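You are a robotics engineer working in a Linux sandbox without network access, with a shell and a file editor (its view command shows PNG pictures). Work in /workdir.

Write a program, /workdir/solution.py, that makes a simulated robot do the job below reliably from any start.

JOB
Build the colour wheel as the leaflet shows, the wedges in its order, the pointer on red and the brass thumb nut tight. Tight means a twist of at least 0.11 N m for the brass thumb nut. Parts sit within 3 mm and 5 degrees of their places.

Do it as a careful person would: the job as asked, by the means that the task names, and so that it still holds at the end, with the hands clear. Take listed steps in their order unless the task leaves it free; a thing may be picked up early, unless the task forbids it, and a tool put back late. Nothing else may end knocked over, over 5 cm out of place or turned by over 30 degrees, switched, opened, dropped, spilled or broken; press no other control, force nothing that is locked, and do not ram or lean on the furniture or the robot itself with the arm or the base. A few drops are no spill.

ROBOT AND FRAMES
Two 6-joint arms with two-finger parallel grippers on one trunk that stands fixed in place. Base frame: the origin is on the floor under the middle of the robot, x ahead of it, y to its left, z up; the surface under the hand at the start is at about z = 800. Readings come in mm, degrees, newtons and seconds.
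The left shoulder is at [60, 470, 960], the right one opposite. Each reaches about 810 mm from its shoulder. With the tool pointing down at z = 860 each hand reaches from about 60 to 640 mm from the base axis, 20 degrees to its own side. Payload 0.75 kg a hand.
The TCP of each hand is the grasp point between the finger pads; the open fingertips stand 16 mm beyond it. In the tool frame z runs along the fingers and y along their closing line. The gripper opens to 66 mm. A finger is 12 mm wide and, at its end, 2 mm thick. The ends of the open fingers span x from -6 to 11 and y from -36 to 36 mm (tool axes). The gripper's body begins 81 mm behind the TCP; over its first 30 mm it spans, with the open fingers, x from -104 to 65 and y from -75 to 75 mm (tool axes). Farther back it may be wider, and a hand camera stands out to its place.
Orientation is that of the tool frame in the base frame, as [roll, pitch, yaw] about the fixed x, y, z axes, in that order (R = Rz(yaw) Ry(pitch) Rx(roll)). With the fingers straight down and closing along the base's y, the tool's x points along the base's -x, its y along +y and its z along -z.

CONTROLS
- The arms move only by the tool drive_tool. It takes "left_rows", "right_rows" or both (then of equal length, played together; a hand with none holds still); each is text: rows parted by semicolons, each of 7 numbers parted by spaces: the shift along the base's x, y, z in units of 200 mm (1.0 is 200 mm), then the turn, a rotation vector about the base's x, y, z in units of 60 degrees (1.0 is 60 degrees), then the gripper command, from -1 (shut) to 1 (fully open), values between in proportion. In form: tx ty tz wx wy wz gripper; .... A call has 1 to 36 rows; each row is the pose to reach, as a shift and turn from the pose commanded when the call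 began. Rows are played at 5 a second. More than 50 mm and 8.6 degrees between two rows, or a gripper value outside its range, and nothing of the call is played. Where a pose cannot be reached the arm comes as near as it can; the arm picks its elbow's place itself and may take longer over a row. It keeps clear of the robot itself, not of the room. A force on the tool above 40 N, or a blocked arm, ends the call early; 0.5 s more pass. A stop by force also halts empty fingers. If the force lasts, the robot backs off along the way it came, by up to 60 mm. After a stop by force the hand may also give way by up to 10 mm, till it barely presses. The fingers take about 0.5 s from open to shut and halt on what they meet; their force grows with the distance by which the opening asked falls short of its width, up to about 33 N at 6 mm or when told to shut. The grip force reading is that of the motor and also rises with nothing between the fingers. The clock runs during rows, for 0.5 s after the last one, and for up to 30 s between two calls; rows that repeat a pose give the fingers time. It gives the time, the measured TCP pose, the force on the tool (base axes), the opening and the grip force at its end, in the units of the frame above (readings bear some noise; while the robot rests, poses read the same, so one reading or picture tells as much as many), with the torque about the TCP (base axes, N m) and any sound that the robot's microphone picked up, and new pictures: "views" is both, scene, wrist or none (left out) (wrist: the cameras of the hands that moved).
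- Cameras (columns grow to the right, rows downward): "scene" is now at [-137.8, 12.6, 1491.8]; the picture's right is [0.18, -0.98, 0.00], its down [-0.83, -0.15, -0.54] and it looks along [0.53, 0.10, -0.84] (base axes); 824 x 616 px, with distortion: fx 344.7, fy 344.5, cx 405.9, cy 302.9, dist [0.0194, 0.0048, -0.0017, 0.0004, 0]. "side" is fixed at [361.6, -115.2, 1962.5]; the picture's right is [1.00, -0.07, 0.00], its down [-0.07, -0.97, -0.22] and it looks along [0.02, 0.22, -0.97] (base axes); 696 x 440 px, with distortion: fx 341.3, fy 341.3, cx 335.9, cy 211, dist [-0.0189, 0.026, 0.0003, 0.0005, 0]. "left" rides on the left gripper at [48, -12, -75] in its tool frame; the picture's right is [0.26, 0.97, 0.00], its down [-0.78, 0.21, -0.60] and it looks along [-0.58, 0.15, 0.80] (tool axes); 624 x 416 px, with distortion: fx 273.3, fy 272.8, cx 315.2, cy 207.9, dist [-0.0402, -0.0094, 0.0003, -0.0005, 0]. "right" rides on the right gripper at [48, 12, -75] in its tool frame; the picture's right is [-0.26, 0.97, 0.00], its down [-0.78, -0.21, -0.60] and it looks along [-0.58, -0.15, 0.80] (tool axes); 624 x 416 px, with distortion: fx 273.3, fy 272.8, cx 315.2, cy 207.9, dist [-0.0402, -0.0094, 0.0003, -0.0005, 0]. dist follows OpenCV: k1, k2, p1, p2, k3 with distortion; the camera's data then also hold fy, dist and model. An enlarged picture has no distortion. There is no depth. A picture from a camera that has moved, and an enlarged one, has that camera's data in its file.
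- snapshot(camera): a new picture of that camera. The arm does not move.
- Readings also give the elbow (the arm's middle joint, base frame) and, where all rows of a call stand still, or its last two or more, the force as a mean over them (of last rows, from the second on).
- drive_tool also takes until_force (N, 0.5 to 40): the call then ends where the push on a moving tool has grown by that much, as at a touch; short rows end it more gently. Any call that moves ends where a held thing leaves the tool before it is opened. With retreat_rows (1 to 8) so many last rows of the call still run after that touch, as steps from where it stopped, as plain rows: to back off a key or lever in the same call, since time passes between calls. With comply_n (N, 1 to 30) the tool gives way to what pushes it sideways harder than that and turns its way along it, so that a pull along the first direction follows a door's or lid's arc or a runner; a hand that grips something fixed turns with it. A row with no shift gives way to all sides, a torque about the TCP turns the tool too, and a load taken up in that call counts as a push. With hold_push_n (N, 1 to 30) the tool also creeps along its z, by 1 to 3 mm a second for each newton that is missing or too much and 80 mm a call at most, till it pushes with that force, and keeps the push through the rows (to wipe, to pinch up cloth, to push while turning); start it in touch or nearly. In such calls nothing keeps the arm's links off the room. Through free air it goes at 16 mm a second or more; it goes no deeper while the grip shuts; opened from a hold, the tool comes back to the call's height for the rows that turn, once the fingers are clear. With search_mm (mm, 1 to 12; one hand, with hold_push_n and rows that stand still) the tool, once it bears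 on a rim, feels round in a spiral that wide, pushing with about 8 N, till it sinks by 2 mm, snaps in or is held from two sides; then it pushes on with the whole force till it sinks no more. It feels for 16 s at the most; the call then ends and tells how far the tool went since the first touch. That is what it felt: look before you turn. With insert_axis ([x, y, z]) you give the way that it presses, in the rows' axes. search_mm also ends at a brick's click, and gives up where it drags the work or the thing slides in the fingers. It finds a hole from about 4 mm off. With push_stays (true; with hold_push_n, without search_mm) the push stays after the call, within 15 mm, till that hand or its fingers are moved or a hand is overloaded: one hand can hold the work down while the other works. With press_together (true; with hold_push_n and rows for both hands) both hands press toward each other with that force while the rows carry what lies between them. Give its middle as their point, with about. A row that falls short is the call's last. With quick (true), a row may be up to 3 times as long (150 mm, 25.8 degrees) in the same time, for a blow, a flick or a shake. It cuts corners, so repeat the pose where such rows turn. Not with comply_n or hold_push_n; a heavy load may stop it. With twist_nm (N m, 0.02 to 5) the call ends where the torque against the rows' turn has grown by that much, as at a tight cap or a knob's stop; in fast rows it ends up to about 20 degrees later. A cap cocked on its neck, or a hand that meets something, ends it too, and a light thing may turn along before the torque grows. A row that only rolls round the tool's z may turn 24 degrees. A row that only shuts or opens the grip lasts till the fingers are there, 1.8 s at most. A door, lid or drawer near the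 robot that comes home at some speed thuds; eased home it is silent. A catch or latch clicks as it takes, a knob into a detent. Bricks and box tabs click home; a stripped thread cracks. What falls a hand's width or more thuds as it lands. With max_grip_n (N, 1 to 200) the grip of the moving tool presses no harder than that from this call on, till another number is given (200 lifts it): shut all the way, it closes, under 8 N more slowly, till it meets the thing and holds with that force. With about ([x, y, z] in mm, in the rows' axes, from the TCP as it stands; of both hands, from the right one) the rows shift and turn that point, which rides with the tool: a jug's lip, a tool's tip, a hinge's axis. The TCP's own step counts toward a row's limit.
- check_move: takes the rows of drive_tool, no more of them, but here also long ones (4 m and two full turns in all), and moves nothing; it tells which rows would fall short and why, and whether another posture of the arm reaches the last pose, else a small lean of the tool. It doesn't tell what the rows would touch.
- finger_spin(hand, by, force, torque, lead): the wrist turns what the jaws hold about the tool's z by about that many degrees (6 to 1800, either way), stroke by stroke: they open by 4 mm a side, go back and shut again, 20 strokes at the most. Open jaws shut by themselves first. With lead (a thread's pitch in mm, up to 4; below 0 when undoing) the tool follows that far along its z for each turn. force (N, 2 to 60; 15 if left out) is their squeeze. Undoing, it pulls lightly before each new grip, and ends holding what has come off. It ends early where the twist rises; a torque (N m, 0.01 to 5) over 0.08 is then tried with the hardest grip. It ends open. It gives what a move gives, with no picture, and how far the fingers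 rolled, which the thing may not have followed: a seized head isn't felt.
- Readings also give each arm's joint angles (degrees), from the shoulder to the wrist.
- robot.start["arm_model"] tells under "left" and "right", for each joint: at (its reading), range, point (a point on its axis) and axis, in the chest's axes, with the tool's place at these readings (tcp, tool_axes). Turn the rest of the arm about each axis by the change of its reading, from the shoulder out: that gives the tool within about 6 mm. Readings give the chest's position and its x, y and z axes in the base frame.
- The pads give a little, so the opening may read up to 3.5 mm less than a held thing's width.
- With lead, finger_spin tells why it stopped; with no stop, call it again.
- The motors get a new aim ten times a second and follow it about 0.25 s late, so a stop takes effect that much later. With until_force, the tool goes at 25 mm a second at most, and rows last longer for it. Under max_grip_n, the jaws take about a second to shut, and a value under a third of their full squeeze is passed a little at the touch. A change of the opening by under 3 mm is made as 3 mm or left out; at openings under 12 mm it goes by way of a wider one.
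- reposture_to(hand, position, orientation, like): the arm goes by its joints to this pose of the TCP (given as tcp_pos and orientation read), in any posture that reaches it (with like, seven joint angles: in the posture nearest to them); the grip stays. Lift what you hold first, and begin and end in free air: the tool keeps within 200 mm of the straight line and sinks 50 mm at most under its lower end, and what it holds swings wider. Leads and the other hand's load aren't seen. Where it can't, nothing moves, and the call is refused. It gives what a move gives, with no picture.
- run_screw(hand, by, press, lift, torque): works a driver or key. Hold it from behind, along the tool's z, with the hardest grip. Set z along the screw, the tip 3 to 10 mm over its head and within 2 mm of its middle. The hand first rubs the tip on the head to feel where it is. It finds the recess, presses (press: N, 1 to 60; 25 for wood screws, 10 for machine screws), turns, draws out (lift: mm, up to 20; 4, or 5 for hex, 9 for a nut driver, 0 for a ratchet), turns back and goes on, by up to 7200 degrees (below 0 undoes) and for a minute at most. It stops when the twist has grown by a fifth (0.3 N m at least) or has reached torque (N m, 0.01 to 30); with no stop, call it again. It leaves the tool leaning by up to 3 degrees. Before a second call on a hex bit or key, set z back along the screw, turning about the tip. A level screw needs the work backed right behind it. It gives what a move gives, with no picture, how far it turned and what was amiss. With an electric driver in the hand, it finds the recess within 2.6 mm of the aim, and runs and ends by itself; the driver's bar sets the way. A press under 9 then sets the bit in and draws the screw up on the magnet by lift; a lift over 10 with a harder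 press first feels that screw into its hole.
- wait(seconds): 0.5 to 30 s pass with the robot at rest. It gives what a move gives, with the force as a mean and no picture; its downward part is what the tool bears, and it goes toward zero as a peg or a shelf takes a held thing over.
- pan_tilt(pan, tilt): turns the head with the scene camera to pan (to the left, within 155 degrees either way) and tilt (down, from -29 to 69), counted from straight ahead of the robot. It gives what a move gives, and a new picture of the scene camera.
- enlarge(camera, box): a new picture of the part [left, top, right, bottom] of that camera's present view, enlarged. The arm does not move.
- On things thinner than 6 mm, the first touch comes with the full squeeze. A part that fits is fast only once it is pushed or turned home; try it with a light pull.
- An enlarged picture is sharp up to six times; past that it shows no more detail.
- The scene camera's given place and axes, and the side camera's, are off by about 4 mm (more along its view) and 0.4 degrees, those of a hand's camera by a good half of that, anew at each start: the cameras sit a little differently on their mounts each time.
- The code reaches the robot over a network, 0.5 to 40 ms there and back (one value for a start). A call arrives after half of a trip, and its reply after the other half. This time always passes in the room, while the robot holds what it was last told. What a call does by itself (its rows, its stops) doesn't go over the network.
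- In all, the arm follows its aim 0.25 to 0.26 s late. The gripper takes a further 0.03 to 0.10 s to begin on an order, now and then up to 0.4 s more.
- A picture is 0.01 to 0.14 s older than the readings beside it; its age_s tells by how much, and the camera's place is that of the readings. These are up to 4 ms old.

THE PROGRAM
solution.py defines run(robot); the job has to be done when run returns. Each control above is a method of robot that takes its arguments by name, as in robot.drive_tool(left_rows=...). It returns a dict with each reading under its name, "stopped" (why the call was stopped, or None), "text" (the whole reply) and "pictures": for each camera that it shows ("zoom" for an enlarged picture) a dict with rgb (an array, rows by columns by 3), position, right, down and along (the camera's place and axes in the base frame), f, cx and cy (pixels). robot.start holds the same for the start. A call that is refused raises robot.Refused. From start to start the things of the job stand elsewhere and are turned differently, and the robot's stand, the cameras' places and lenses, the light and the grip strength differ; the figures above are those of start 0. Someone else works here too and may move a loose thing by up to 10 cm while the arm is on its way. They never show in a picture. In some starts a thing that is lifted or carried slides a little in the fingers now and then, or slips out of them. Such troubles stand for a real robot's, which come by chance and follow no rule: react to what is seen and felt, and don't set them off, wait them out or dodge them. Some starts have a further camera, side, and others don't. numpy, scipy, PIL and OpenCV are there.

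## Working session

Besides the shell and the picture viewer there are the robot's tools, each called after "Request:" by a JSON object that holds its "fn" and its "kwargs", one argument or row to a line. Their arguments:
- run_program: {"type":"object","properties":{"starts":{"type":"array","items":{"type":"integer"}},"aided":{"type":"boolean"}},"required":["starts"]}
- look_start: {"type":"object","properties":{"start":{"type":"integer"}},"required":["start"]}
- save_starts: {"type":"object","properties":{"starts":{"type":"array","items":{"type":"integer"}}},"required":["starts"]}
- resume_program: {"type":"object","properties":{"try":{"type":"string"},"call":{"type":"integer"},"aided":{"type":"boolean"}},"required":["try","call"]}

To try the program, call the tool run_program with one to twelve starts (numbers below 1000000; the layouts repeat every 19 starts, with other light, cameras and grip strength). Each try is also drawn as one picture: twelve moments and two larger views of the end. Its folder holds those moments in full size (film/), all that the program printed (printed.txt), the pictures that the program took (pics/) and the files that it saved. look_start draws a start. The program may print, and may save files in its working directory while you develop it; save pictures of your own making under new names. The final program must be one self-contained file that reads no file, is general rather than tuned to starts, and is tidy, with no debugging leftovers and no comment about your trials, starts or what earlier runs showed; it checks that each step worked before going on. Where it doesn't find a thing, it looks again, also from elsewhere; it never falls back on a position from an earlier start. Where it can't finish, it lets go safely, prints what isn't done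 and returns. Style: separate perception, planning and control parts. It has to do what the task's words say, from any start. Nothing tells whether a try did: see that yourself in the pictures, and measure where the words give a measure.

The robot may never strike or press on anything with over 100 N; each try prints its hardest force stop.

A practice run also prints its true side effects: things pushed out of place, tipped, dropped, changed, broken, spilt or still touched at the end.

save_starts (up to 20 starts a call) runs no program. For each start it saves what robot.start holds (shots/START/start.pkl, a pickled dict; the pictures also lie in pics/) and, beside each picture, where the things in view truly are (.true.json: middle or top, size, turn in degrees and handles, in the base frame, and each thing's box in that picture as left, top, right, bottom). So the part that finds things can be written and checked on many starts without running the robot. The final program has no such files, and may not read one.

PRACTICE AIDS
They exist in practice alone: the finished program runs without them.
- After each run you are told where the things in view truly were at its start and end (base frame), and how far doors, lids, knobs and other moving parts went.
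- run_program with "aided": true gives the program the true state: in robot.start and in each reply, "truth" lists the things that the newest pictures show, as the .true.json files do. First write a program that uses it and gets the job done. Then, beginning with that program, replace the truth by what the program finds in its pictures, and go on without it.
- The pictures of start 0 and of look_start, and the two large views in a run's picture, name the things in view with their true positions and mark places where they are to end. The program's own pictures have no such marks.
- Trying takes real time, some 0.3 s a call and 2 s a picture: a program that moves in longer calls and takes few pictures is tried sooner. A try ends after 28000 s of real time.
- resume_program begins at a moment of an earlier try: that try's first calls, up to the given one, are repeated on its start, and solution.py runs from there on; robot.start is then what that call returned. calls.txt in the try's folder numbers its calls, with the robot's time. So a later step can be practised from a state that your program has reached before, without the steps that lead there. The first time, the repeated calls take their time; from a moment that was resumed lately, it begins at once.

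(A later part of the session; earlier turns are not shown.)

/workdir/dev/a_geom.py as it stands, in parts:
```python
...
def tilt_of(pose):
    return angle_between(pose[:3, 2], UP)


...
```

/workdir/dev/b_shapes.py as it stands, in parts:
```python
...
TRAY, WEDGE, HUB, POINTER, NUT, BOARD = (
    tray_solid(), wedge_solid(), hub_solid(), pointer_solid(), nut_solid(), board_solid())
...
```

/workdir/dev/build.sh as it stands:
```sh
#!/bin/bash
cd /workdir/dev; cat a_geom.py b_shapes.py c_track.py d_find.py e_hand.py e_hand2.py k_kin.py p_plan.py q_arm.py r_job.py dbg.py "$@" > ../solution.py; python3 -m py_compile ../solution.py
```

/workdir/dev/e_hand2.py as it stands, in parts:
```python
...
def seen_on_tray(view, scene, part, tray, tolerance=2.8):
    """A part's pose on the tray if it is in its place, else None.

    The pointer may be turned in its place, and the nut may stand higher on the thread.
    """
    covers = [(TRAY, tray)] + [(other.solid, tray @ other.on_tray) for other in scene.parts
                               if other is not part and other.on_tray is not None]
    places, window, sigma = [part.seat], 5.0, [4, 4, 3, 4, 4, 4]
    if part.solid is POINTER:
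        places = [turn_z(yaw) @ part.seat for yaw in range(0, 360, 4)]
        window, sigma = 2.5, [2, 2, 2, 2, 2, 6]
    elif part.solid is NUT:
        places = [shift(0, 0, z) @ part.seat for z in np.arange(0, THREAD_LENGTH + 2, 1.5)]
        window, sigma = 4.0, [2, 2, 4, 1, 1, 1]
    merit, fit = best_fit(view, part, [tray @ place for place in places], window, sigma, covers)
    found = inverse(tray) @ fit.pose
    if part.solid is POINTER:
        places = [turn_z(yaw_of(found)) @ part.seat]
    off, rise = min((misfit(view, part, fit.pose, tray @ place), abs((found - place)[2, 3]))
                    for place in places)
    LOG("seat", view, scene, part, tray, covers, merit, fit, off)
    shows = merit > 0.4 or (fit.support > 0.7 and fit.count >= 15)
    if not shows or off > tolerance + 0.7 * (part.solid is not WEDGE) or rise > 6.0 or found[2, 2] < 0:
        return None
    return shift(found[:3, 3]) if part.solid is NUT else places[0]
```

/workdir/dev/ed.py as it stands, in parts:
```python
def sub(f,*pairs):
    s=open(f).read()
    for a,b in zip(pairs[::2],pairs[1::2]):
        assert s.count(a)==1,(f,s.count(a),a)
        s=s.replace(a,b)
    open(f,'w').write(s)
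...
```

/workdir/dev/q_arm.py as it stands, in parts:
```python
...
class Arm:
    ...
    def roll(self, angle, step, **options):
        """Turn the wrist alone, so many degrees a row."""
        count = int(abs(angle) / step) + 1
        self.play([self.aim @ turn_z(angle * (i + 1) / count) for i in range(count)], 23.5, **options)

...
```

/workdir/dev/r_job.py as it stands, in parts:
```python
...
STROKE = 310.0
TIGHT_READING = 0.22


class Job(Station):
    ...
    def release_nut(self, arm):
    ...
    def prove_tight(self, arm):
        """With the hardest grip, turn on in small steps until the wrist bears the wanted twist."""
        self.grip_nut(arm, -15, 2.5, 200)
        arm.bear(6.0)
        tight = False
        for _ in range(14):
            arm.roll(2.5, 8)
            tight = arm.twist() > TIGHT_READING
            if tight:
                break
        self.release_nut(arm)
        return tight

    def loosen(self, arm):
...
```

```bash
cd /workdir/dev; cat p_plan.py; cat dbg.py y0.py z_run.py ed.py
```

```text
# =============================================================================
# Planning: grasps, places and routes
# =============================================================================

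class Scene:
    """Where things are believed to be."""

    def __init__(self):
        self.parts = kit()
        self.tray = self.board = None

    def pose_of(self, part):
        return part.pose if part.on_tray is None else self.tray @ part.on_tray

    def obstacles(self, but=None):
        return [(TRAY, self.tray)] + [(part.solid, self.pose_of(part)) for part in self.parts
                                      if part is not but and self.pose_of(part) is not None]

    def level_at(self, point):
        """Height of what a loose thing at that place would lie on."""
        solids = [(BOARD.hulls[0], self.board), (TRAY.hulls[0], self.tray)]
        solids += [(part.solid.hulls[0], self.pose_of(part)) for part in self.parts
                   if part.on_tray is not None]
        return max([TABLE_Z] + [apply(pose, hull.corners)[:, 2].max() for hull, pose in solids
                                if hull.distance(apply(inverse(pose), [*point[:2], pose[2, 3]])) < 0])

    def off_board(self, points):
        """How far the points lie beside the board (below zero over it)."""
        return (np.abs(apply(inverse(self.board), points)[..., :2]) - BOARD_SIZE[:2] / 2).max(axis=-1)

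    def over_tray(self, part):
        """Whether a part that is not in its place lies on the tray."""
        return bool(np.linalg.norm((part.pose - self.tray)[:2, 3]) < TRAY_APOTHEM)

    def wheel(self, covers=()):
        """The tray with all that has been put on it."""
        return Model([(None, TRAY, np.eye(4))] + [(part.name, part.solid, part.on_tray)
                     for part in self.parts if part.on_tray is not None], covers)


def clearance(tool, gap, obstacles):
    """About how far the gripper stays from the obstacles."""
    fingers, least = finger_poses(tool, gap), np.inf
    corners = np.vstack([apply(finger, FINGER.corners) for finger in fingers])
    for solid, pose in obstacles:
        distance = np.linalg.norm(pose[:2, 3] - tool[:2, 3]) - solid.radius
        if distance < 220:
            least = min(least, BODY.distance(apply(inverse(tool) @ pose, solid.corners)).min() - 4)
        if distance < 90:
            least = min(least, solid.distance(apply(inverse(pose), corners)).min(),
                        *(FINGER.distance(apply(inverse(finger) @ pose, solid.probes)).min()
                          for finger in fingers))
    return min(least, apply(tool, BODY.corners)[:, 2].min() - BOARD_Z - 10)


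def fingertips(tool, gap):
    return np.vstack([apply(finger, FINGER_TIP) for finger in finger_poses(tool, gap)])


def lowest_finger(tool, gap):
    return fingertips(tool, gap)[:, 2].min()


class Grasp:
    """A way to hold a part: the tool's pose in the part's frame."""

    def __init__(self, solid, tool, width, cost=0.0):
        self.tool, self.width, self.cost = tool, width, cost
        self.firm = solid is not WEDGE or abs(tool[1, 1]) < 0.5


def grip_lines(solid):
    """Where a part can be pinched: middle, direction, width, deepest fingertip and cost."""
    if solid is WEDGE:
        return [((0, 0, 4.5), heading(a), WEDGE_LENGTH, -1.5, 0.0) for a in (0, 180)] + [
            ((0, 0, 0), side * UP, WEDGE_HEIGHT, -np.inf, 2.0) for side in (1, -1)]
    if solid is POINTER:
        pinches = ((-23.5, 0, 18.0, 0.0), (0, 0, 30.0, 0.2), (0, 25, 30.0, 0.7),
                   (0, -25, 30.0, 0.7), (27, 0, 15.0, 1.5))
        return [((x, 0, 1.5), heading(a + aslant), width, -3.5, cost + 0.3 * (a > 0))
                for x, aslant, width, cost in pinches for a in (90, -90)] + [
            ((x, 0, 0), side * UP, POINTER_HEIGHT, -np.inf, 2.0) for x in (-20, 16) for side in (1, -1)]
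    if solid is HUB:
        return [((0, 0, 4), heading(90), 2 * HUB_RADIUS, -3.0, 0.0)]
    return [((0, 0, -1.5), heading(90), 2 * NUT_RADIUS, -7.5, 0.0)]


def grasps_of(solid):
    """Each grip line, with the tool leant around it in steps."""
    grasps = []
    for middle, closing, width, deepest, cost in grip_lines(solid):
        along = -UP if abs(closing[2]) < 0.5 else heading(0)
        upright_tool = make_pose(np.column_stack([np.cross(closing, along), closing, along]), middle)
        for lean in np.arange(-180.0, 180.0, 5.0):
            pad_x = 2.5 if solid is NUT else PAD_X
            tool = upright_tool @ turn([0, lean, 0]) @ shift(-pad_x, 0, 6.0 - TIP_Z)
            tool[2, 3] += max(deepest - lowest_finger(tool, width), 0.0)
            grasps.append(Grasp(solid, tool, width, cost))
    return grasps


def slant_grasps():
    """Grips on a wedge's slanting sides, which hold by friction alone and only serve to fetch it."""
    width = 2 * WEDGE_NARROW + WEDGE_LENGTH * np.tan(np.pi / 8)
    fingers = np.linspace(FINGER_TIP, FINGER_WAIST, 37).reshape(-1, 3)
    grasps = []
    for yaw, lean in itertools.product((0, 180), range(-45, 46, 5)):
        tool = turn_z(yaw) @ DOWN @ turn([0, lean, 0])
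        tool[2, 3] = -1.5 - lowest_finger(tool, width)
        points = apply(tool, fingers)
        tool[0, 3] = 5.0 - points[points[:, 2] < WEDGE_HEIGHT / 2, 0].max()
        grasps.append(Grasp(WEDGE, tool, width, 6.0))
    return grasps


GRASPS = {solid: grasps_of(solid) for solid in (WEDGE, HUB, POINTER, NUT)}
GRASPS[WEDGE] += slant_grasps()
RIGHTS_ITSELF = {WEDGE: 45.0, HUB: 35.0, POINTER: 60.0, NUT: 60.0}
YAWS = np.array([turn_z(yaw) for yaw in range(0, 360, 15)])
ENTRY_PLAY = 4.0
REGRASP_COST = 2.0


def wedge_entry(tilt, outward=0.0, raised_by=0.0):
    """A wedge relative to its seat, with its wide end tilted up about the narrow one."""
    edge = np.array([-WEDGE_LENGTH / 2, 0, -WEDGE_HEIGHT / 2])
    return shift(outward, 0, raised_by) @ turn_about(edge, [0, -tilt, 0])


def entries(part):
    """Poses, relative to its seat, in which a part can be put in, and their costs."""
    if part.solid is WEDGE:
        tilts, costs = (8, 4, 13, 18), (0.0, 0.8, 0.8, 3.0)
        return np.array([wedge_entry(tilt, ENTRY_PLAY) for tilt in tilts]), np.array(costs)
    poses = YAWS if part.round else np.eye(4)[None]
    return poses, np.zeros(len(poses))


def clockwise_room(possible):
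    """From each of the YAWS, how far one can turn clockwise through the possible ones."""
    runs = np.cumprod([np.roll(possible, steps) for steps in range(14)], axis=0).sum(axis=0)
    return np.maximum(runs - 1, 0) * 360.0 / len(YAWS)


class Step:
    """One carry: which arm takes the part how, and where it puts it."""

    def __init__(self, cost=np.inf, **fields):
        self.cost = cost
        self.arm = self.grasp = self.take = self.gap = self.entry = self.sweep = self.spot = None
        self.__dict__.update(fields)

    def then(self, cost, **fields):
        return Step(**{**self.__dict__, **fields, "cost": self.cost + cost})


def cheapest(steps):
    return min(steps, key=lambda step: step.cost, default=Step())


def by_cost(costs, count):
    """Indices of the lowest finite costs, in rising order."""
    order = np.argsort(costs, axis=None)[:count]
    return [np.unravel_index(i, costs.shape) for i in order if np.isfinite(costs.flat[i])]


class Planner:
    """Chooses how to get one part from where it is to its seat."""

    def __init__(self, scene, arms, part):
        self.scene, self.arms, self.part = scene, arms, part
        self.obstacles = scene.obstacles(but=part)
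        self._seatings = {}

    def picking(self, arm, grasp, pose):
        """The best way for that arm to get that grasp on the part at that pose."""
        skews = np.array([0, 7, -7, 14, -14])
        pad = [0, 0, TIP_Z - 6]
        spins = YAWS if self.part.round else np.eye(4)[None]
        tools = pose @ spins[:, None] @ grasp.tool @ np.array([turn_about(pad, [s, 0, 0]) for s in skews])
        if lean_of(tools).min() > 52:
            return Step()
        costs = arm.kin.strain(tools) + (skews / 7) ** 2 + grasp.cost + self.repetition(tools)
        costs += self.part.round * (tools[..., 2, 1] / 0.3) ** 2
        floor, best = self.part.solid.lowest(pose) + 1.2, Step()
        for index in by_cost(costs, 30):
            for play, penalty in ((18, 0.0), (12, 0.4), (7, 1.5)):
                if costs[index] + penalty >= best.cost:
                    break
                gap = min(grasp.width + play, FULL_GAP)
                lift = max(floor - lowest_finger(tools[index], gap), 0.0)
                take = shift(lift * UP) @ tools[index]
                room = clearance(take, gap, self.obstacles)
                if lift < 5 and room > -2:
                    cost = (costs[index] + penalty + (lift / 2.5) ** 2 + 4 * ramp(room, 4, -2) ** 2
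                            + self.stubbing(take, gap, pose))
                    best = cheapest([best, Step(cost, arm=arm, grasp=grasp, take=take, gap=gap)])
        return best

    def repetition(self, tools):
        """A cost for closing the fingers as in an earlier take that came to nothing."""
        return sum(3.0 * ramp(np.abs(tools[..., :3, 1] @ take[:3, 1]), 0.93, 0.99)
                   * ramp(np.linalg.norm(tools[..., :3, 3] - take[:3, 3], axis=-1), 30, 15)
                   for take in self.part.takes)

    def stubbing(self, tool, gap, pose):
        """A cost for fingertips that may meet the board's edge, or whatever lies beside it."""
        level, off = self.part.solid.lowest(pose), self.scene.off_board(pose[:3, 3])
        if off > 0 or (off > -40 and tilt_of(pose) > 4):
            level = np.clip(BOARD_Z, level + 2, level + BOARD_SIZE[2])
        tips = fingertips(tool, gap)
        off, height = self.scene.off_board(tips), tips[:, 2] - level
        return 4.0 * max((ramp(off, 8, -2) * ramp(height, 0.5, -4)).max(),
                         (ramp(off, 11, 26) * ramp(height, 10, -2)).max())

    def seating(self, arm, grasp):
        """The best way to put the part on its seat with that grasp."""
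        if not grasp.firm:
            return Step()
        if (arm, grasp) not in self._seatings:
            poses, costs = entries(self.part)
            tools = self.scene.tray @ self.part.seat @ poses @ grasp.tool
            costs = costs + arm.kin.strain(tools)
            sweeps = np.zeros(len(costs))
            if self.part.solid is NUT:
                sweeps = clockwise_room(np.isfinite(costs))
                costs = costs * 0.3 + (lean_of(tools) / 20) ** 2 + 6 * ramp(sweeps, 150, 0) ** 2
            clear = (Step(costs[index], entry=poses[index], sweep=sweeps[index])
                     for index in by_cost(costs, 12)
                     if clearance(tools[index], grasp.width + 8, self.obstacles) > 0.5)
            self._seatings[arm, grasp] = next(clear, Step())
        return self._seatings[arm, grasp]

    def spots(self):
        """Level poses on the free stretches of the board, by place and by yaw."""
        solid, spots = self.part.solid, []
        size = 25.0 if solid is POINTER else solid.radius
        for x, y in itertools.product(np.arange(-80, 81, 20), np.arange(-360, 361, 20)):
            place = apply(self.scene.board, [x, y, BOARD_SIZE[2] / 2 - solid.lowest(np.eye(4))])
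            if all(other.distance(apply(inverse(pose), [[*place[:2], pose[2, 3]]]))[0] > 0.7 * size + 6
                   for other, pose in self.obstacles):
                spots.append(shift(place) @ YAWS)
        return np.array(spots)

    def onward(self, spots):
        """For each spot, the cost of taking the part from there to its seat, and by what grasp."""
        costs, ways = np.full(spots.shape[:2], np.inf), np.empty(spots.shape[:2], object)
        for arm, grasp in itertools.product(self.arms, GRASPS[self.part.solid]):
            if lean_of(grasp.tool) < 46 and np.isfinite(self.seating(arm, grasp).cost):
                cost = arm.kin.strain(spots @ grasp.tool) + grasp.cost + self.seating(arm, grasp).cost
                if self.part.round:
                    cost[:] = cost.min(axis=1, keepdims=True)
                ways[cost < costs] = Step(arm=arm, grasp=grasp)
                costs = np.minimum(costs, cost)
        return costs, ways

    def releases(self, grasp):
        """Attitudes in which to let go of the part on the board, and their costs."""
        lean, limit = lean_of(grasp.tool), RIGHTS_ITSELF[self.part.solid]
        for tilt in (0, 15, 30, 45, 60, 90, 120):
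            if 0 <= lean - tilt < 50:
                attitude = turn(tilt * unit(np.cross(grasp.tool[:3, 2], -UP)))
                rise = self.part.solid.lowest(np.eye(4)) - self.part.solid.lowest(attitude)
                yield shift(rise * UP) @ attitude, (tilt / 25) ** 2 + 8.0 * (tilt > limit)

    def by_the_board(self, holds, ceiling):
        """The best way to set the part down, to be taken again by a better grasp."""
        spots = self.spots()
        if not len(spots):
            return Step()
        onward, ways = self.onward(spots)
        onward = np.minimum(onward, 30.0) + REGRASP_COST * (1 + self.part.set_downs)
        options = []
        for hold in sorted(holds, key=lambda hold: hold.cost)[:40]:
            for release, cost in self.releases(hold.grasp):
                if hold.cost + cost + onward.min() < ceiling:
                    costs = cost + onward + hold.arm.kin.strain(spots @ (release @ hold.grasp.tool))
                    options += [(hold.then(costs[index], spot=spots[index] @ release), index)
                                for index in by_cost(costs, 60)]
        best = Step(ceiling)
        for step, index in sorted(options, key=lambda option: option[0].cost)[:400]:
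            if step.cost >= best.cost:
                break
            if self.has_room(step.spot, step.grasp):
                way = ways[index]
                crowded = way and not self.part.round and not self.has_room(spots[index], way.grasp)
                best = cheapest([best, step.then(6.0 if crowded else 0.0)])
        return best if best.arm else Step()

    def has_room(self, pose, grasp):
        points = apply(pose, self.part.solid.probes)
        return (all(solid.distance(apply(inverse(other), points)).min() > 8
                    for solid, other in self.obstacles)
                and clearance(pose @ grasp.tool, grasp.width + 16, self.obstacles) > 5)

    def finish(self, holds):
        """Straight to the seat if that is easy, else by way of the board."""
        seatings = [self.seating(hold.arm, hold.grasp) for hold in holds]
        direct = cheapest(hold.then(seating.cost, entry=seating.entry, sweep=seating.sweep)
                          for hold, seating in zip(holds, seatings))
        if direct.cost < REGRASP_COST + 1.0:
            return direct
        return cheapest([direct, self.by_the_board(holds, direct.cost)])

    def free_spot(self, arm):
        """A place on the board that is near the tool and well away from everything."""
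        places = [apply(self.scene.board, [x, y, 0]) for x in range(-40, 61, 20) for y in range(-360, 361, 20)]

        def cost(place):
            room = min(np.linalg.norm(pose[:2, 3] - place[:2]) - solid.radius for solid, pose in self.obstacles)
            lean = lean_of(arm.kin.within_reach(shift(place + 40 * UP) @ DOWN))
            return np.linalg.norm(place - arm.tool[:3, 3]) / 10 + lean + 3 * max(60 - room, 0)
        return min(places, key=cost)

    def nudging(self, pose):
        """The best way to shut the fingers around the pointer's tip, when it is at that pose."""
        steps = []
        for arm, yaw, lean in itertools.product(self.arms, (0, 180), range(-40, 41, 5)):
            tool = pose @ shift(44, 0, 0) @ turn_z(yaw) @ DOWN @ turn([0, lean, 0]) @ shift(-PAD_X, 0, 3 - TIP_Z)
            if clearance(tool, 50, self.obstacles) > 2:
                steps.append(Step(float(arm.kin.strain(tool)), arm=arm, take=tool))
        best = cheapest(steps)
        return best if np.isfinite(best.cost) else Step()

    def from_rest(self):
        holds = [self.picking(arm, grasp, self.part.pose)
                 for arm in self.arms for grasp in GRASPS[self.part.solid]]
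        return self.finish([hold for hold in holds if hold.arm])

    def from_hand(self, arm, grasp):
        return self.finish([Step(0.0, arm=arm, grasp=grasp)])


def route(kin, start, goal, load, obstacles):
    """Poses from start to goal that carry the load's points low, but over all in the way."""
    first, last = kin.solve(kin.as_read(np.array([start, goal])))
    count = int(max(np.linalg.norm(goal[:3, 3] - start[:3, 3]) / 8, np.abs(last - first).max() / 3)) + 2
    path = [make_pose(kin.truly(kin.forward(first + share * (last - first)))[:3, :3],
                      start[:3, 3] + share * (goal[:3, 3] - start[:3, 3]))
            for share in np.linspace(0, 1, count)]
    points = np.array([apply(pose, load) for pose in path])
    floor = np.full(points.shape[:2], BOARD_Z + 32.0)
    for solid, pose in obstacles:
        for hull in solid.hulls:
            corners = apply(pose, hull.corners)
            middle = corners[:, :2].mean(axis=0)
            radius = np.linalg.norm(corners[:, :2] - middle, axis=1).max()
            over = np.linalg.norm(points[..., :2] - middle, axis=-1) < radius + 18
            floor[over] = np.maximum(floor[over], corners[:, 2].max() + 11)
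    lifts = np.maximum((floor - points[..., 2]).max(axis=1), 0.0)
    steps = np.arange(count)
    lifts = (lifts[None] - 6.0 * np.abs(steps[:, None] - steps[None])).max(axis=1)
    lifted = [kin.within_reach(shift(lift * UP) @ pose, 8.0) for lift, pose in zip(lifts, path)]
    return lifted + [goal]


def berth(scene, kin):
    """Where to slide the tray, a short way, so that this arm can stand upright over the post."""
    toward = unit((kin.shoulder - scene.tray[:3, 3]) * [1, 1, 0])
    loose = [apply(part.pose, part.solid.probes) for part in scene.parts
             if part.on_tray is None and part.pose is not None]
    tray = scene.tray
    for _ in range(8):
        nearer = shift(5.0 * toward) @ tray
        if (lean_of(upright_over(kin, apply(tray, POST_TOP * UP), 0)) < 0.5
                or any(TRAY.distance(apply(inverse(nearer), points)).min() < 20 for points in loose)):
            break
        tray = nearer
    return tray


def upright_over(kin, point, wrist, spare=14.0):
    """The tool with its origin at a point, as upright as the arm can be there, at that wrist roll."""
    raised_tool = kin.within_reach(shift(point + 16 * UP) @ DOWN, spare)
    tool = make_pose(raised_tool[:3, :3], point)
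    return tool @ turn_z(wrist - kin.solve(kin.as_read(tool))[5])


import pickle,time,traceback
np.set_printoptions(precision=1,suppress=True,linewidth=220)
_N=[0]; _TXT=open('log.txt','w'); _CLOCK=[0]
def say(*a):
    print(*a,file=_TXT,flush=True)
def tname(part): return {'hub':'grey hub','pointer':'white pointer','nut':'brass thumb nut'}.get(part.name,part.name+' wedge')
def _save(tag,view,models,extra=None):
    _N[0]+=1; n='d%03d_%s'%(_N[0],tag); im=np.ascontiguousarray(view.raw['rgb'][:,:,::-1]).copy()
    for v,m,T,col in models:
        for _,e,px,nr in m.visible(v,T):
            for u in px: cv2.circle(im,tuple(u.round().astype(int)),1,col,-1)
    cv2.imwrite(n+'.jpg',im)
    p=dict(view.raw); p['rgb']=cv2.imencode('.png',p['rgb'])[1]
    pickle.dump(dict(pic=p,pose=view.pose,covers=[c[1] for c in view.covers],**(extra or {})),open(n+'.pkl','wb')); return _N[0]
_vi=View.__init__
def _init(s,p): _vi(s,p); s.raw=p
View.__init__=_init
def D(a,b): d,w=difference(a,b); return '%s %s'%(d,w)
def LOG(kind,*a):
    if kind=='survey': part,m,f=a; say('survey',part.name,'%.2f'%m,f and f.pose[:3,3],f and '%.0f'%tilt_of(f.pose))
    if kind=='plan':
        part,s=a; say('== plan',part.name,s.arm and s.arm.name,'%.1f'%s.cost,'take lean %.0f gap %.0f'%(lean_of(s.take),s.gap) if s.take is not None else '','spot %s tilt %.0f'%(s.spot[:3,3],tilt_of(s.spot)) if s.spot is not None else 'seat')
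    if kind=='tray':
        j,arm,v,f,cov=a; n=_save('tray',v,[(v,j.scene.wheel(cov),f.pose,(0,255,0))],dict(tray=j.scene.tray,fit=f.pose,tool=arm.tool,on={p.name:p.on_tray for p in j.scene.parts},load=j.load and j.load.name,held=j.held)); say(n,'tray',arm.name[0],'%.2f %d'%(f.support,f.count),D(f.pose,j.scene.tray),'t',arm.reply['clock'])
    if kind=='part':
        arm,v,p,m,f=a; n=_save(p.name,v,[(v,model_of(p),f.pose,(0,255,0))],dict(name=p.name,prior=p.pose,fit=f.pose)); say(n,'part',p.name,'%.2f/%.2f'%(m,f.support),f.pose[:3,3],'tilt %.1f'%tilt_of(f.pose),D(f.pose,p.pose))
    if kind=='held':
        j,arm,v,m,f=a; n=_save('held_'+j.load.name,v,[(v,model_of(j.load),arm.tool@f.pose,(255,255,0))],dict(name=j.load.name,tool=arm.tool,prior=j.held,fit=f.pose)); say(n,'held','%.2f/%.2f %d'%(m,f.support,f.count),f.pose[:3,3],D(f.pose,j.held),'gap',arm.gap)
    if kind=='at': arm,T=a; say('   at',D(arm.tool,T),'F',arm.reply[arm.name+'_ft_force'])
    if kind=='shut': arm,w=a; say('   shut',arm.gap,w,arm.reply[arm.name+'_grip_force'])
    if kind=='snap':
        j,arm,tag=a; v=arm.look(); cov=[(j.load.solid,arm.tool@j.held)]; f=track_tray(v,j.scene,cov); m,h=track_held(v,j.load,arm.tool,j.held,False)
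        rel=inverse(f.pose@j.load.seat)@arm.tool@h.pose
        n=_save(tag,v,[(v,j.scene.wheel(cov),f.pose,(0,255,0)),(v,model_of(j.load),arm.tool@h.pose,(255,255,0))],dict(name=j.load.name,tray=f.pose,tool=arm.tool,held=h.pose,on={p.name:p.on_tray for p in j.scene.parts})); say(n,tag,'rel',D(rel,np.eye(4)),'traymove',(f.pose-j.scene.tray)[:3,3],'%.2f %.2f'%(f.support,m),'F',arm.reply[arm.name+'_ft_force'])
    if kind=='seat':
        v,sc,p,tray,cov,m,f,off=a; n=_save('seat_'+p.name,v,[(v,model_of(p,cov),f.pose,(0,255,0))],dict(name=p.name,tray=tray,fit=f.pose,on={p.name:p.on_tray for p in sc.parts})); say(n,'SEAT',p.name,'%.2f/%.2f'%(m,f.support),'off %.1f'%off,D(inverse(tray@p.seat)@f.pose,np.eye(4)))
    if kind=='wheel':
        j,v,f=a; n=_save('wheel',v,[(v,j.scene.wheel(),f.pose,(0,255,0))],dict(fit=f.pose,on={p.name:p.on_tray for p in j.scene.parts})); say(n,'wheel %.2f %d'%(f.support,f.count),f.pose[:3,3],'yaw %.1f'%yaw_of(f.pose))
    if kind=='sighting':
        v,p,m,f=a; n=_save('sight_'+p.name,v,[(v,model_of(p),f.pose,(0,255,0))] if f else [],dict(name=p.name)); say(n,'sighting',p.name,'%.2f'%m,f and f.pose[:3,3],f and '%.0f'%tilt_of(f.pose))
    if kind=='pic':
        arm,tag=a; say(_save(tag,arm.look(),[]),tag)
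    if kind=='step':
        j,s=a; checkpoint(j,s.__name__)
    if kind=='trouble': say('TROUBLE',a[0])
    if kind=='twist':
        arm,r=a; say('   twist %.3f %.3f'%tuple(r),'lag %.2f'%(arm.kin.solve(arm.aim)-arm.kin.solve(arm.read))[5],'Fz',arm.reply[arm.name+'_ft_force'][2],'gap',arm.gap,arm.tool[:3,3])
    if kind=='nut':
        arm,tag=a; r=arm.reply; h=arm.name; say('   nut',tag,'q6 %.0f lean %.1f Tw %.2f Fz %.1f gap %.1f'%(arm.kin.solve(arm.read)[5],lean_of(arm.tool),arm.read[:3,2]@r[h+'_torque'],r[h+'_ft_force'][2],arm.gap),arm.tool[:3,3])
    if kind in('twist','nut') and 'truth' in a[0].robot.start:
        arm=a[0]; r=arm.robot.snapshot(camera=arm.name); T={t['name'].split()[-1]:t for t in r.get('truth',[])}
        if 'nut' in T and 'base' in T: say('      TRUE q6 %.1f nut-base %.0f z %.0f base'%(arm.kin.solve(arm.read)[5],wrap(T['nut']['yaw']-T['base']['yaw']),T['nut']['centre'][2]),T['base']['centre'][:2],T['base']['yaw'],'ptr',T.get('pointer',{}).get('yaw'))
    if kind=='say': say(*a)
CAP=[1100]
class Spy:
    def __init__(s,robot,n=0): s._r=robot; s.n=n; s.start=robot.start; s.Refused=robot.Refused
    def __getattr__(s,name):
        f=getattr(s._r,name)
        def g(**k):
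            if s.n>CAP[0]: raise RuntimeError('call cap')
            r=f(**k); s.n+=1
            for key in r:
                if 'sound' in key or 'heard' in key: say('   SOUND',s.n,name,r[key])
            if r.get('stopped'): say('   STOP',s.n,name,r['stopped'])
            return r
        return g
def checkpoint(job,tag=''):
    st=dict(more=[dict(takes=p.takes,set_downs=p.set_downs) for p in job.scene.parts],parts=[(p.pose,p.on_tray) for p in job.scene.parts],tray=job.scene.tray,board=job.scene.board,busy=job.busy and job.busy.name,load=job.load and job.load.name,held=job.held,cal=[a.name for a in job.calibrated],
      extra={k:v for k,v in job.__dict__.items() if k not in('robot','scene','arms','busy','load','held','calibrated','hub','pointer','nut')},
      arms=[{**{k:v for k,v in a.__dict__.items() if k not in('robot','kin','lens','reply')},'kin':a.kin.__dict__,'lens':{**a.lens.raw,'rgb':a.lens.raw['rgb'].shape},'reply':{k:v for k,v in a.reply.items() if k!='pictures'}} for a in job.arms])
    pickle.dump(st,open('ck_%d.pkl'%job.robot.n,'wb')); say('CHECKPOINT',job.robot.n,tag,'t',max(a.reply['clock'] for a in job.arms),'cpu %.0f'%time.process_time())
def restore(robot,run,n):
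    import glob
    st=pickle.load(open(glob.glob('/workdir/runs/%s/ck_%d.pkl'%(run,n))[0],'rb')); job=Job.__new__(Job); job.robot=Spy(robot,n); job.scene=Scene(); job.arms=[]
    for p,(a,b) in zip(job.scene.parts,st['parts']): p.pose,p.on_tray=a,b
    [p.__dict__.update(x) for p,x in zip(job.scene.parts,st.get('more',[]))]; job.scene.tray,job.scene.board=st['tray'],st['board']; job.__dict__.update(st['extra']); job.hub,job.pointer,job.nut=job.scene.parts[-3:]
    for d in st['arms']:
        a=Arm.__new__(Arm); k=Kinematics.__new__(Kinematics); k.__dict__.update(d['kin']); a.__dict__.update(d); a.kin=k; a.lens=View({**d['lens'],'rgb':np.zeros(d['lens']['rgb'],np.uint8)}); a.robot=job.robot; job.arms.append(a)
    job.calibrated=[a for a in job.arms if a.name in st['cal']]
    job.busy={a.name:a for a in job.arms}.get(st['busy']); job.load={p.name:p for p in job.scene.parts}.get(st['load']); job.held=st['held']; return job
def finish(job):
    try: job.build()
    except Exception: say(traceback.format_exc()); print('CRASH'); job.troubled=True
    job.leave(); print('undone',job.undone()); say('END undone',job.undone(),'cpu %.0f'%time.process_time())
def run(robot):
    job=Job(Spy(robot)); finish(job)
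    if LEAFLET:
        p=robot.pan_tilt(pan=0,tilt=35)['pictures']['scene']; h=View(p); x,y=job.scene.board[:2,3]
        cv2.imwrite('leaflet.jpg',job.zoom(h,np.array([x+480,y,960.]),(40,330,170)).raw['rgb'][:,:,::-1])
LEAFLET=True
def run(robot):
    job = Job(robot)
    job.build()
    job.leave()
    undone = job.undone()
    print("Not done: " + "; ".join(undone) + "." if undone else "The colour wheel is built.")
def sub(f,*pairs):
    s=open(f).read()
    for a,b in zip(pairs[::2],pairs[1::2]):
        assert s.count(a)==1,(f,s.count(a),a)
        s=s.replace(a,b)
    open(f,'w').write(s)
def between(f,a,b,new):
    s=open(f).read(); i=s.index(a); j=s.index(b,i) if b else len(s); open(f,'w').write(s[:i]+new+s[j:])
```

```bash
cd /workdir/dev; mkdir -p old/v24; cp a_geom.py b_shapes.py c_track.py d_find.py e_hand.py e_hand2.py k_kin.py p_plan.py q_arm.py r_job.py old/v24/
python3 - <<'E'
from ed import *
sub('e_hand2.py','''    if not shows or off > tolerance + 0.7 * (part.solid is not WEDGE) or rise > 6.0 or found[2, 2] < 0:
        return None
''','''    tolerance, most_tilt = (tolerance, 3.6) if part.solid is WEDGE else (tolerance + 0.7, 90.0)
    if not shows or off > tolerance or rise > 6.0 or tilt_of(found) > most_tilt:
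        return None
''')
sub('r_job.py','''        tight = False
        for _ in range(14):
            arm.roll(2.5, 8)
            tight = arm.twist() > TIGHT_READING
            if tight:
                break
        self.release_nut(arm)
        return tight
''','''        twist = 0.0
        for _ in range(14):
            arm.roll(2.5, 8)
            twist = max(twist, arm.twist())
            if twist > WANTED_TWIST:
                break
        self.release_nut(arm)
        return twist > LEAST_TWIST
''','TIGHT_READING = 0.22\n','WANTED_TWIST, LEAST_TWIST = 0.26, 0.21\n')
E
./build.sh y0.py; wc ../solution.py
```

```text
  2425  13029 116052 ../solution.py
```

Request:
{"fn": "run_program", "kwargs": {
  "starts": [11,14,15,37,42,50]
}}

```text
start 11: the program ran to its end; ended at 989 s after 531 calls; force stops 0; side effects: none; picture: runs/026_start11/film.png
truly, at the start (base frame, mm): colour wheel base middle [466.0, -130.0, 843.0], turned -90.0 degrees; red wedge middle [572.0, -526.0, 820.0], turned 159.0 degrees; orange wedge middle [394.0, 72.0, 820.0], turned -150.0 degrees; yellow wedge middle [590.0, 112.0, 819.0], turned -87.0 degrees; green wedge middle [421.0, -280.0, 820.0], turned 170.0 degrees; teal wedge middle [518.0, 25.0, 820.0], turned 0.0 degrees; blue wedge middle [393.0, -399.0, 820.0], turned 156.0 degrees; purple wedge middle [459.0, 232.0, 820.0], turned 24.0 degrees; pink wedge middle [595.0, -323.0, 819.0], turned 66.0 degrees; grey hub middle [561.0, 234.0, 823.0], turned 123.0 degrees; white pointer middle [444.0, -497.0, 814.0], turned -62.0 degrees; brass thumb nut middle [392.0, 258.0, 817.0], turned 52.0 degrees; colour wheel work board middle [466.0, -130.0, 804.0], turned -90.0 degrees
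truly, at the end (base frame, mm): colour wheel base middle [464.0, -137.0, 843.0], turned -95.0 degrees; red wedge middle [531.0, -143.0, 835.0], turned -5.0 degrees; orange wedge middle [508.0, -189.0, 835.0], turned -49.0 degrees; yellow wedge middle [459.0, -204.0, 835.0], turned -94.0 degrees; green wedge middle [414.0, -180.0, 835.0], turned -140.0 degrees; teal wedge middle [398.0, -132.0, 835.0], turned 175.0 degrees; blue wedge middle [422.0, -86.0, 835.0], turned 130.0 degrees; purple wedge middle [470.0, -71.0, 835.0], turned 85.0 degrees; pink wedge middle [515.0, -94.0, 835.0], turned 40.0 degrees; grey hub middle [465.0, -137.0, 838.0], turned -122.0 degrees; white pointer middle [481.0, -138.0, 857.0], turned -95.0 degrees; brass thumb nut middle [464.0, -137.0, 871.0], turned 87.0 degrees
undone []

start 14: the program ran to its end; ended at 884 s after 495 calls; force stops 0; side effects: none; picture: runs/026_start14/film.png
truly, at the start (base frame, mm): colour wheel base middle [416.0, -30.0, 843.0], turned -90.0 degrees; red wedge middle [532.0, -201.0, 820.0], turned 0.0 degrees; orange wedge middle [331.0, 168.0, 820.0], turned -14.0 degrees; yellow wedge middle [468.0, 230.0, 820.0], turned -10.0 degrees; green wedge middle [472.0, -442.0, 818.0], turned -108.0 degrees; teal wedge middle [468.0, 125.0, 820.0], turned 0.0 degrees; blue wedge middle [316.0, -183.0, 820.0], turned 69.0 degrees; purple wedge middle [379.0, 255.0, 820.0], turned 95.0 degrees; pink wedge middle [324.0, -374.0, 820.0], turned 51.0 degrees; grey hub middle [433.0, 376.0, 822.0], turned 143.0 degrees; white pointer middle [509.0, -315.0, 814.0], turned 141.0 degrees; brass thumb nut middle [519.0, 312.0, 817.0], turned -137.0 degrees; colour wheel work board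 middle [416.0, -30.0, 804.0], turned -90.0 degrees
truly, at the end (base frame, mm): colour wheel base middle [414.0, -40.0, 843.0], turned -95.0 degrees; red wedge middle [481.0, -46.0, 835.0], turned -5.0 degrees; orange wedge middle [457.0, -91.0, 835.0], turned -50.0 degrees; yellow wedge middle [408.0, -107.0, 835.0], turned -95.0 degrees; green wedge middle [363.0, -83.0, 835.0], turned -140.0 degrees; teal wedge middle [348.0, -35.0, 835.0], turned 175.0 degrees; blue wedge middle [371.0, 11.0, 835.0], turned 130.0 degrees; purple wedge middle [420.0, 26.0, 835.0], turned 85.0 degrees; pink wedge middle [465.0, 2.0, 835.0], turned 40.0 degrees; grey hub middle [413.0, -41.0, 838.0], turned 17.0 degrees; white pointer middle [430.0, -41.0, 857.0], turned -95.0 degrees; brass thumb nut middle [414.0, -40.0, 871.0], turned -172.0 degrees
Trying again: the blue wedge did not go into its pocket
undone []

start 15: the program ran to its end; ended at 864 s after 477 calls; force stops 0; side effects: none; picture: runs/026_start15/film.png
truly, at the start (base frame, mm): colour wheel base middle [466.0, -80.0, 843.0], turned -90.0 degrees; red wedge middle [545.0, -367.0, 820.0], turned 84.0 degrees; orange wedge middle [421.0, 75.0, 820.0], turned -180.0 degrees; yellow wedge middle [493.0, 223.0, 820.0], turned 2.0 degrees; green wedge middle [406.0, -334.0, 820.0], turned -175.0 degrees; teal wedge middle [585.0, 151.0, 819.0], turned -161.0 degrees; blue wedge middle [421.0, -484.0, 819.0], turned -10.0 degrees; purple wedge middle [495.0, 323.0, 820.0], turned 104.0 degrees; pink wedge middle [488.0, -273.0, 820.0], turned -55.0 degrees; grey hub middle [585.0, 306.0, 822.0], turned 104.0 degrees; white pointer middle [545.0, -506.0, 809.0], turned -115.0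 degrees; brass thumb nut middle [499.0, 114.0, 817.0], turned 58.0 degrees; colour wheel work board middle [466.0, -80.0, 804.0], turned -90.0 degrees
truly, at the end (base frame, mm): colour wheel base middle [464.0, -89.0, 843.0], turned -94.0 degrees; red wedge middle [530.0, -94.0, 835.0], turned -4.0 degrees; orange wedge middle [507.0, -139.0, 835.0], turned -49.0 degrees; yellow wedge middle [459.0, -155.0, 835.0], turned -95.0 degrees; green wedge middle [413.0, -132.0, 835.0], turned -140.0 degrees; teal wedge middle [397.0, -84.0, 835.0], turned 176.0 degrees; blue wedge middle [420.0, -37.0, 835.0], turned 130.0 degrees; purple wedge middle [469.0, -22.0, 835.0], turned 85.0 degrees; pink wedge middle [514.0, -45.0, 835.0], turned 41.0 degrees; grey hub middle [463.0, -88.0, 838.0], turned 39.0 degrees; white pointer middle [480.0, -91.0, 857.0], turned -96.0 degrees; brass thumb nut middle [464.0, -89.0, 871.0], turned -156.0 degrees
undone []

start 37: the program ran to its end; ended at 809 s after 455 calls; force stops 0; side effects: none; picture: runs/026_start37/film.png
truly, at the start (base frame, mm): colour wheel base middle [366.0, 70.0, 843.0], turned -90.0 degrees; red wedge middle [495.0, -148.0, 818.0], turned -140.0 degrees; orange wedge middle [321.0, 225.0, 820.0], turned 180.0 degrees; yellow wedge middle [492.0, 471.0, 819.0], turned -17.0 degrees; green wedge middle [279.0, -272.0, 820.0], turned -15.0 degrees; teal wedge middle [458.0, 244.0, 820.0], turned -115.0 degrees; blue wedge middle [365.0, -183.0, 820.0], turned -159.0 degrees; purple wedge middle [272.0, 322.0, 820.0], turned -32.0 degrees; pink wedge middle [317.0, -90.0, 820.0], turned -55.0 degrees; grey hub middle [474.0, 339.0, 823.0], turned 53.0 degrees; white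 pointer middle [457.0, -288.0, 814.0], turned -136.0 degrees; brass thumb nut middle [312.0, 460.0, 817.0], turned 3.0 degrees; colour wheel work board middle [366.0, 70.0, 804.0], turned -90.0 degrees
truly, at the end (base frame, mm): colour wheel base middle [362.0, 73.0, 843.0], turned -89.0 degrees; red wedge middle [429.0, 74.0, 835.0], turned 1.0 degrees; orange wedge middle [410.0, 26.0, 835.0], turned -44.0 degrees; yellow wedge middle [363.0, 7.0, 835.0], turned -89.0 degrees; green wedge middle [316.0, 26.0, 835.0], turned -134.0 degrees; teal wedge middle [296.0, 73.0, 835.0], turned -179.0 degrees; blue wedge middle [315.0, 120.0, 835.0], turned 135.0 degrees; purple wedge middle [362.0, 140.0, 835.0], turned 91.0 degrees; pink wedge middle [410.0, 121.0, 835.0], turned 46.0 degrees; grey hub middle [363.0, 73.0, 838.0], turned -7.0 degrees; white pointer middle [379.0, 74.0, 857.0], turned -89.0 degrees; brass thumb nut middle [362.0, 73.0, 871.0], turned -70.0 degrees
Trying again: the yellow has slid in the fingers
undone []

start 42: the program ran to its end; ended at 1129 s after 610 calls; force stops 0; side effects: none; picture: runs/026_start42/film.png
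truly, at the start (base frame, mm): colour wheel base middle [516.0, -30.0, 843.0], turned -90.0 degrees; red wedge middle [540.0, -448.0, 816.0], turned 34.0 degrees; orange wedge middle [437.0, 134.0, 820.0], turned -78.0 degrees; yellow wedge middle [639.0, 118.0, 821.0], turned 87.0 degrees; green wedge middle [471.0, -180.0, 820.0], turned 170.0 degrees; teal wedge middle [539.0, 129.0, 820.0], turned 0.0 degrees; blue wedge middle [421.0, -358.0, 820.0], turned 37.0 degrees; purple wedge middle [471.0, 230.0, 820.0], turned -10.0 degrees; pink wedge middle [566.0, -178.0, 820.0], turned 170.0 degrees; grey hub middle [625.0, 358.0, 823.0], turned 41.0 degrees; white pointer middle [629.0, -339.0, 814.0], turned 164.0 degrees; brass thumb nut middle [641.0, 266.0, 812.0], turned -64.0 degrees; colour wheel work board middle [516.0, -30.0, 804.0], turned -90.0 degrees
truly, at the end (base frame, mm): colour wheel base middle [518.0, -34.0, 843.0], turned -95.0 degrees; red wedge middle [585.0, -41.0, 835.0], turned -6.0 degrees; orange wedge middle [560.0, -85.0, 835.0], turned -50.0 degrees; yellow wedge middle [512.0, -101.0, 835.0], turned -95.0 degrees; green wedge middle [466.0, -76.0, 835.0], turned -140.0 degrees; teal wedge middle [451.0, -28.0, 835.0], turned 175.0 degrees; blue wedge middle [475.0, 17.0, 835.0], turned 130.0 degrees; purple wedge middle [524.0, 32.0, 835.0], turned 85.0 degrees; pink wedge middle [570.0, 8.0, 835.0], turned 40.0 degrees; grey hub middle [518.0, -34.0, 838.0], turned 84.0 degrees; white pointer middle [534.0, -36.0, 857.0], turned -96.0 degrees; brass thumb nut middle [518.0, -34.0, 871.0], turned 155.0 degrees
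Trying again: the fingers missed the pointer
undone []

start 50: the program ran to its end; ended at 917 s after 504 calls; force stops 0; side effects: none; picture: runs/026_start50/film.png
truly, at the start (base frame, mm): colour wheel base middle [466.0, -30.0, 843.0], turned -90.0 degrees; red wedge middle [396.0, -295.0, 820.0], turned 32.0 degrees; orange wedge middle [372.0, 125.0, 820.0], turned -57.0 degrees; yellow wedge middle [384.0, 240.0, 820.0], turned 22.0 degrees; green wedge middle [452.0, -194.0, 820.0], turned 15.0 degrees; teal wedge middle [473.0, 182.0, 820.0], turned -20.0 degrees; blue wedge middle [403.0, -391.0, 820.0], turned 175.0 degrees; purple wedge middle [368.0, 353.0, 820.0], turned -20.0 degrees; pink wedge middle [582.0, -195.0, 820.0], turned -88.0 degrees; grey hub middle [558.0, 356.0, 823.0], turned -118.0 degrees; white pointer middle [588.0, -307.0, 812.0], turned 179.0 degrees; brass thumb nut middle [584.0, 173.0, 815.0], turned 159.0 degrees; colour wheel work board middle [466.0, -30.0, 804.0], turned -90.0 degrees
truly, at the end (base frame, mm): colour wheel base middle [444.0, -56.0, 843.0], turned -91.0 degrees; red wedge middle [511.0, -57.0, 835.0], turned -1.0 degrees; orange wedge middle [490.0, -103.0, 835.0], turned -46.0 degrees; yellow wedge middle [443.0, -122.0, 835.0], turned -91.0 degrees; green wedge middle [396.0, -101.0, 835.0], turned -136.0 degrees; teal wedge middle [378.0, -54.0, 835.0], turned 179.0 degrees; blue wedge middle [399.0, -7.0, 835.0], turned 134.0 degrees; purple wedge middle [446.0, 11.0, 835.0], turned 89.0 degrees; pink wedge middle [493.0, -10.0, 835.0], turned 44.0 degrees; grey hub middle [444.0, -55.0, 838.0], turned -75.0 degrees; white pointer middle [460.0, -56.0, 857.0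], turned -92.0 degrees; brass thumb nut middle [444.0, -56.0, 871.0], turned 117.0 degrees
undone []
```

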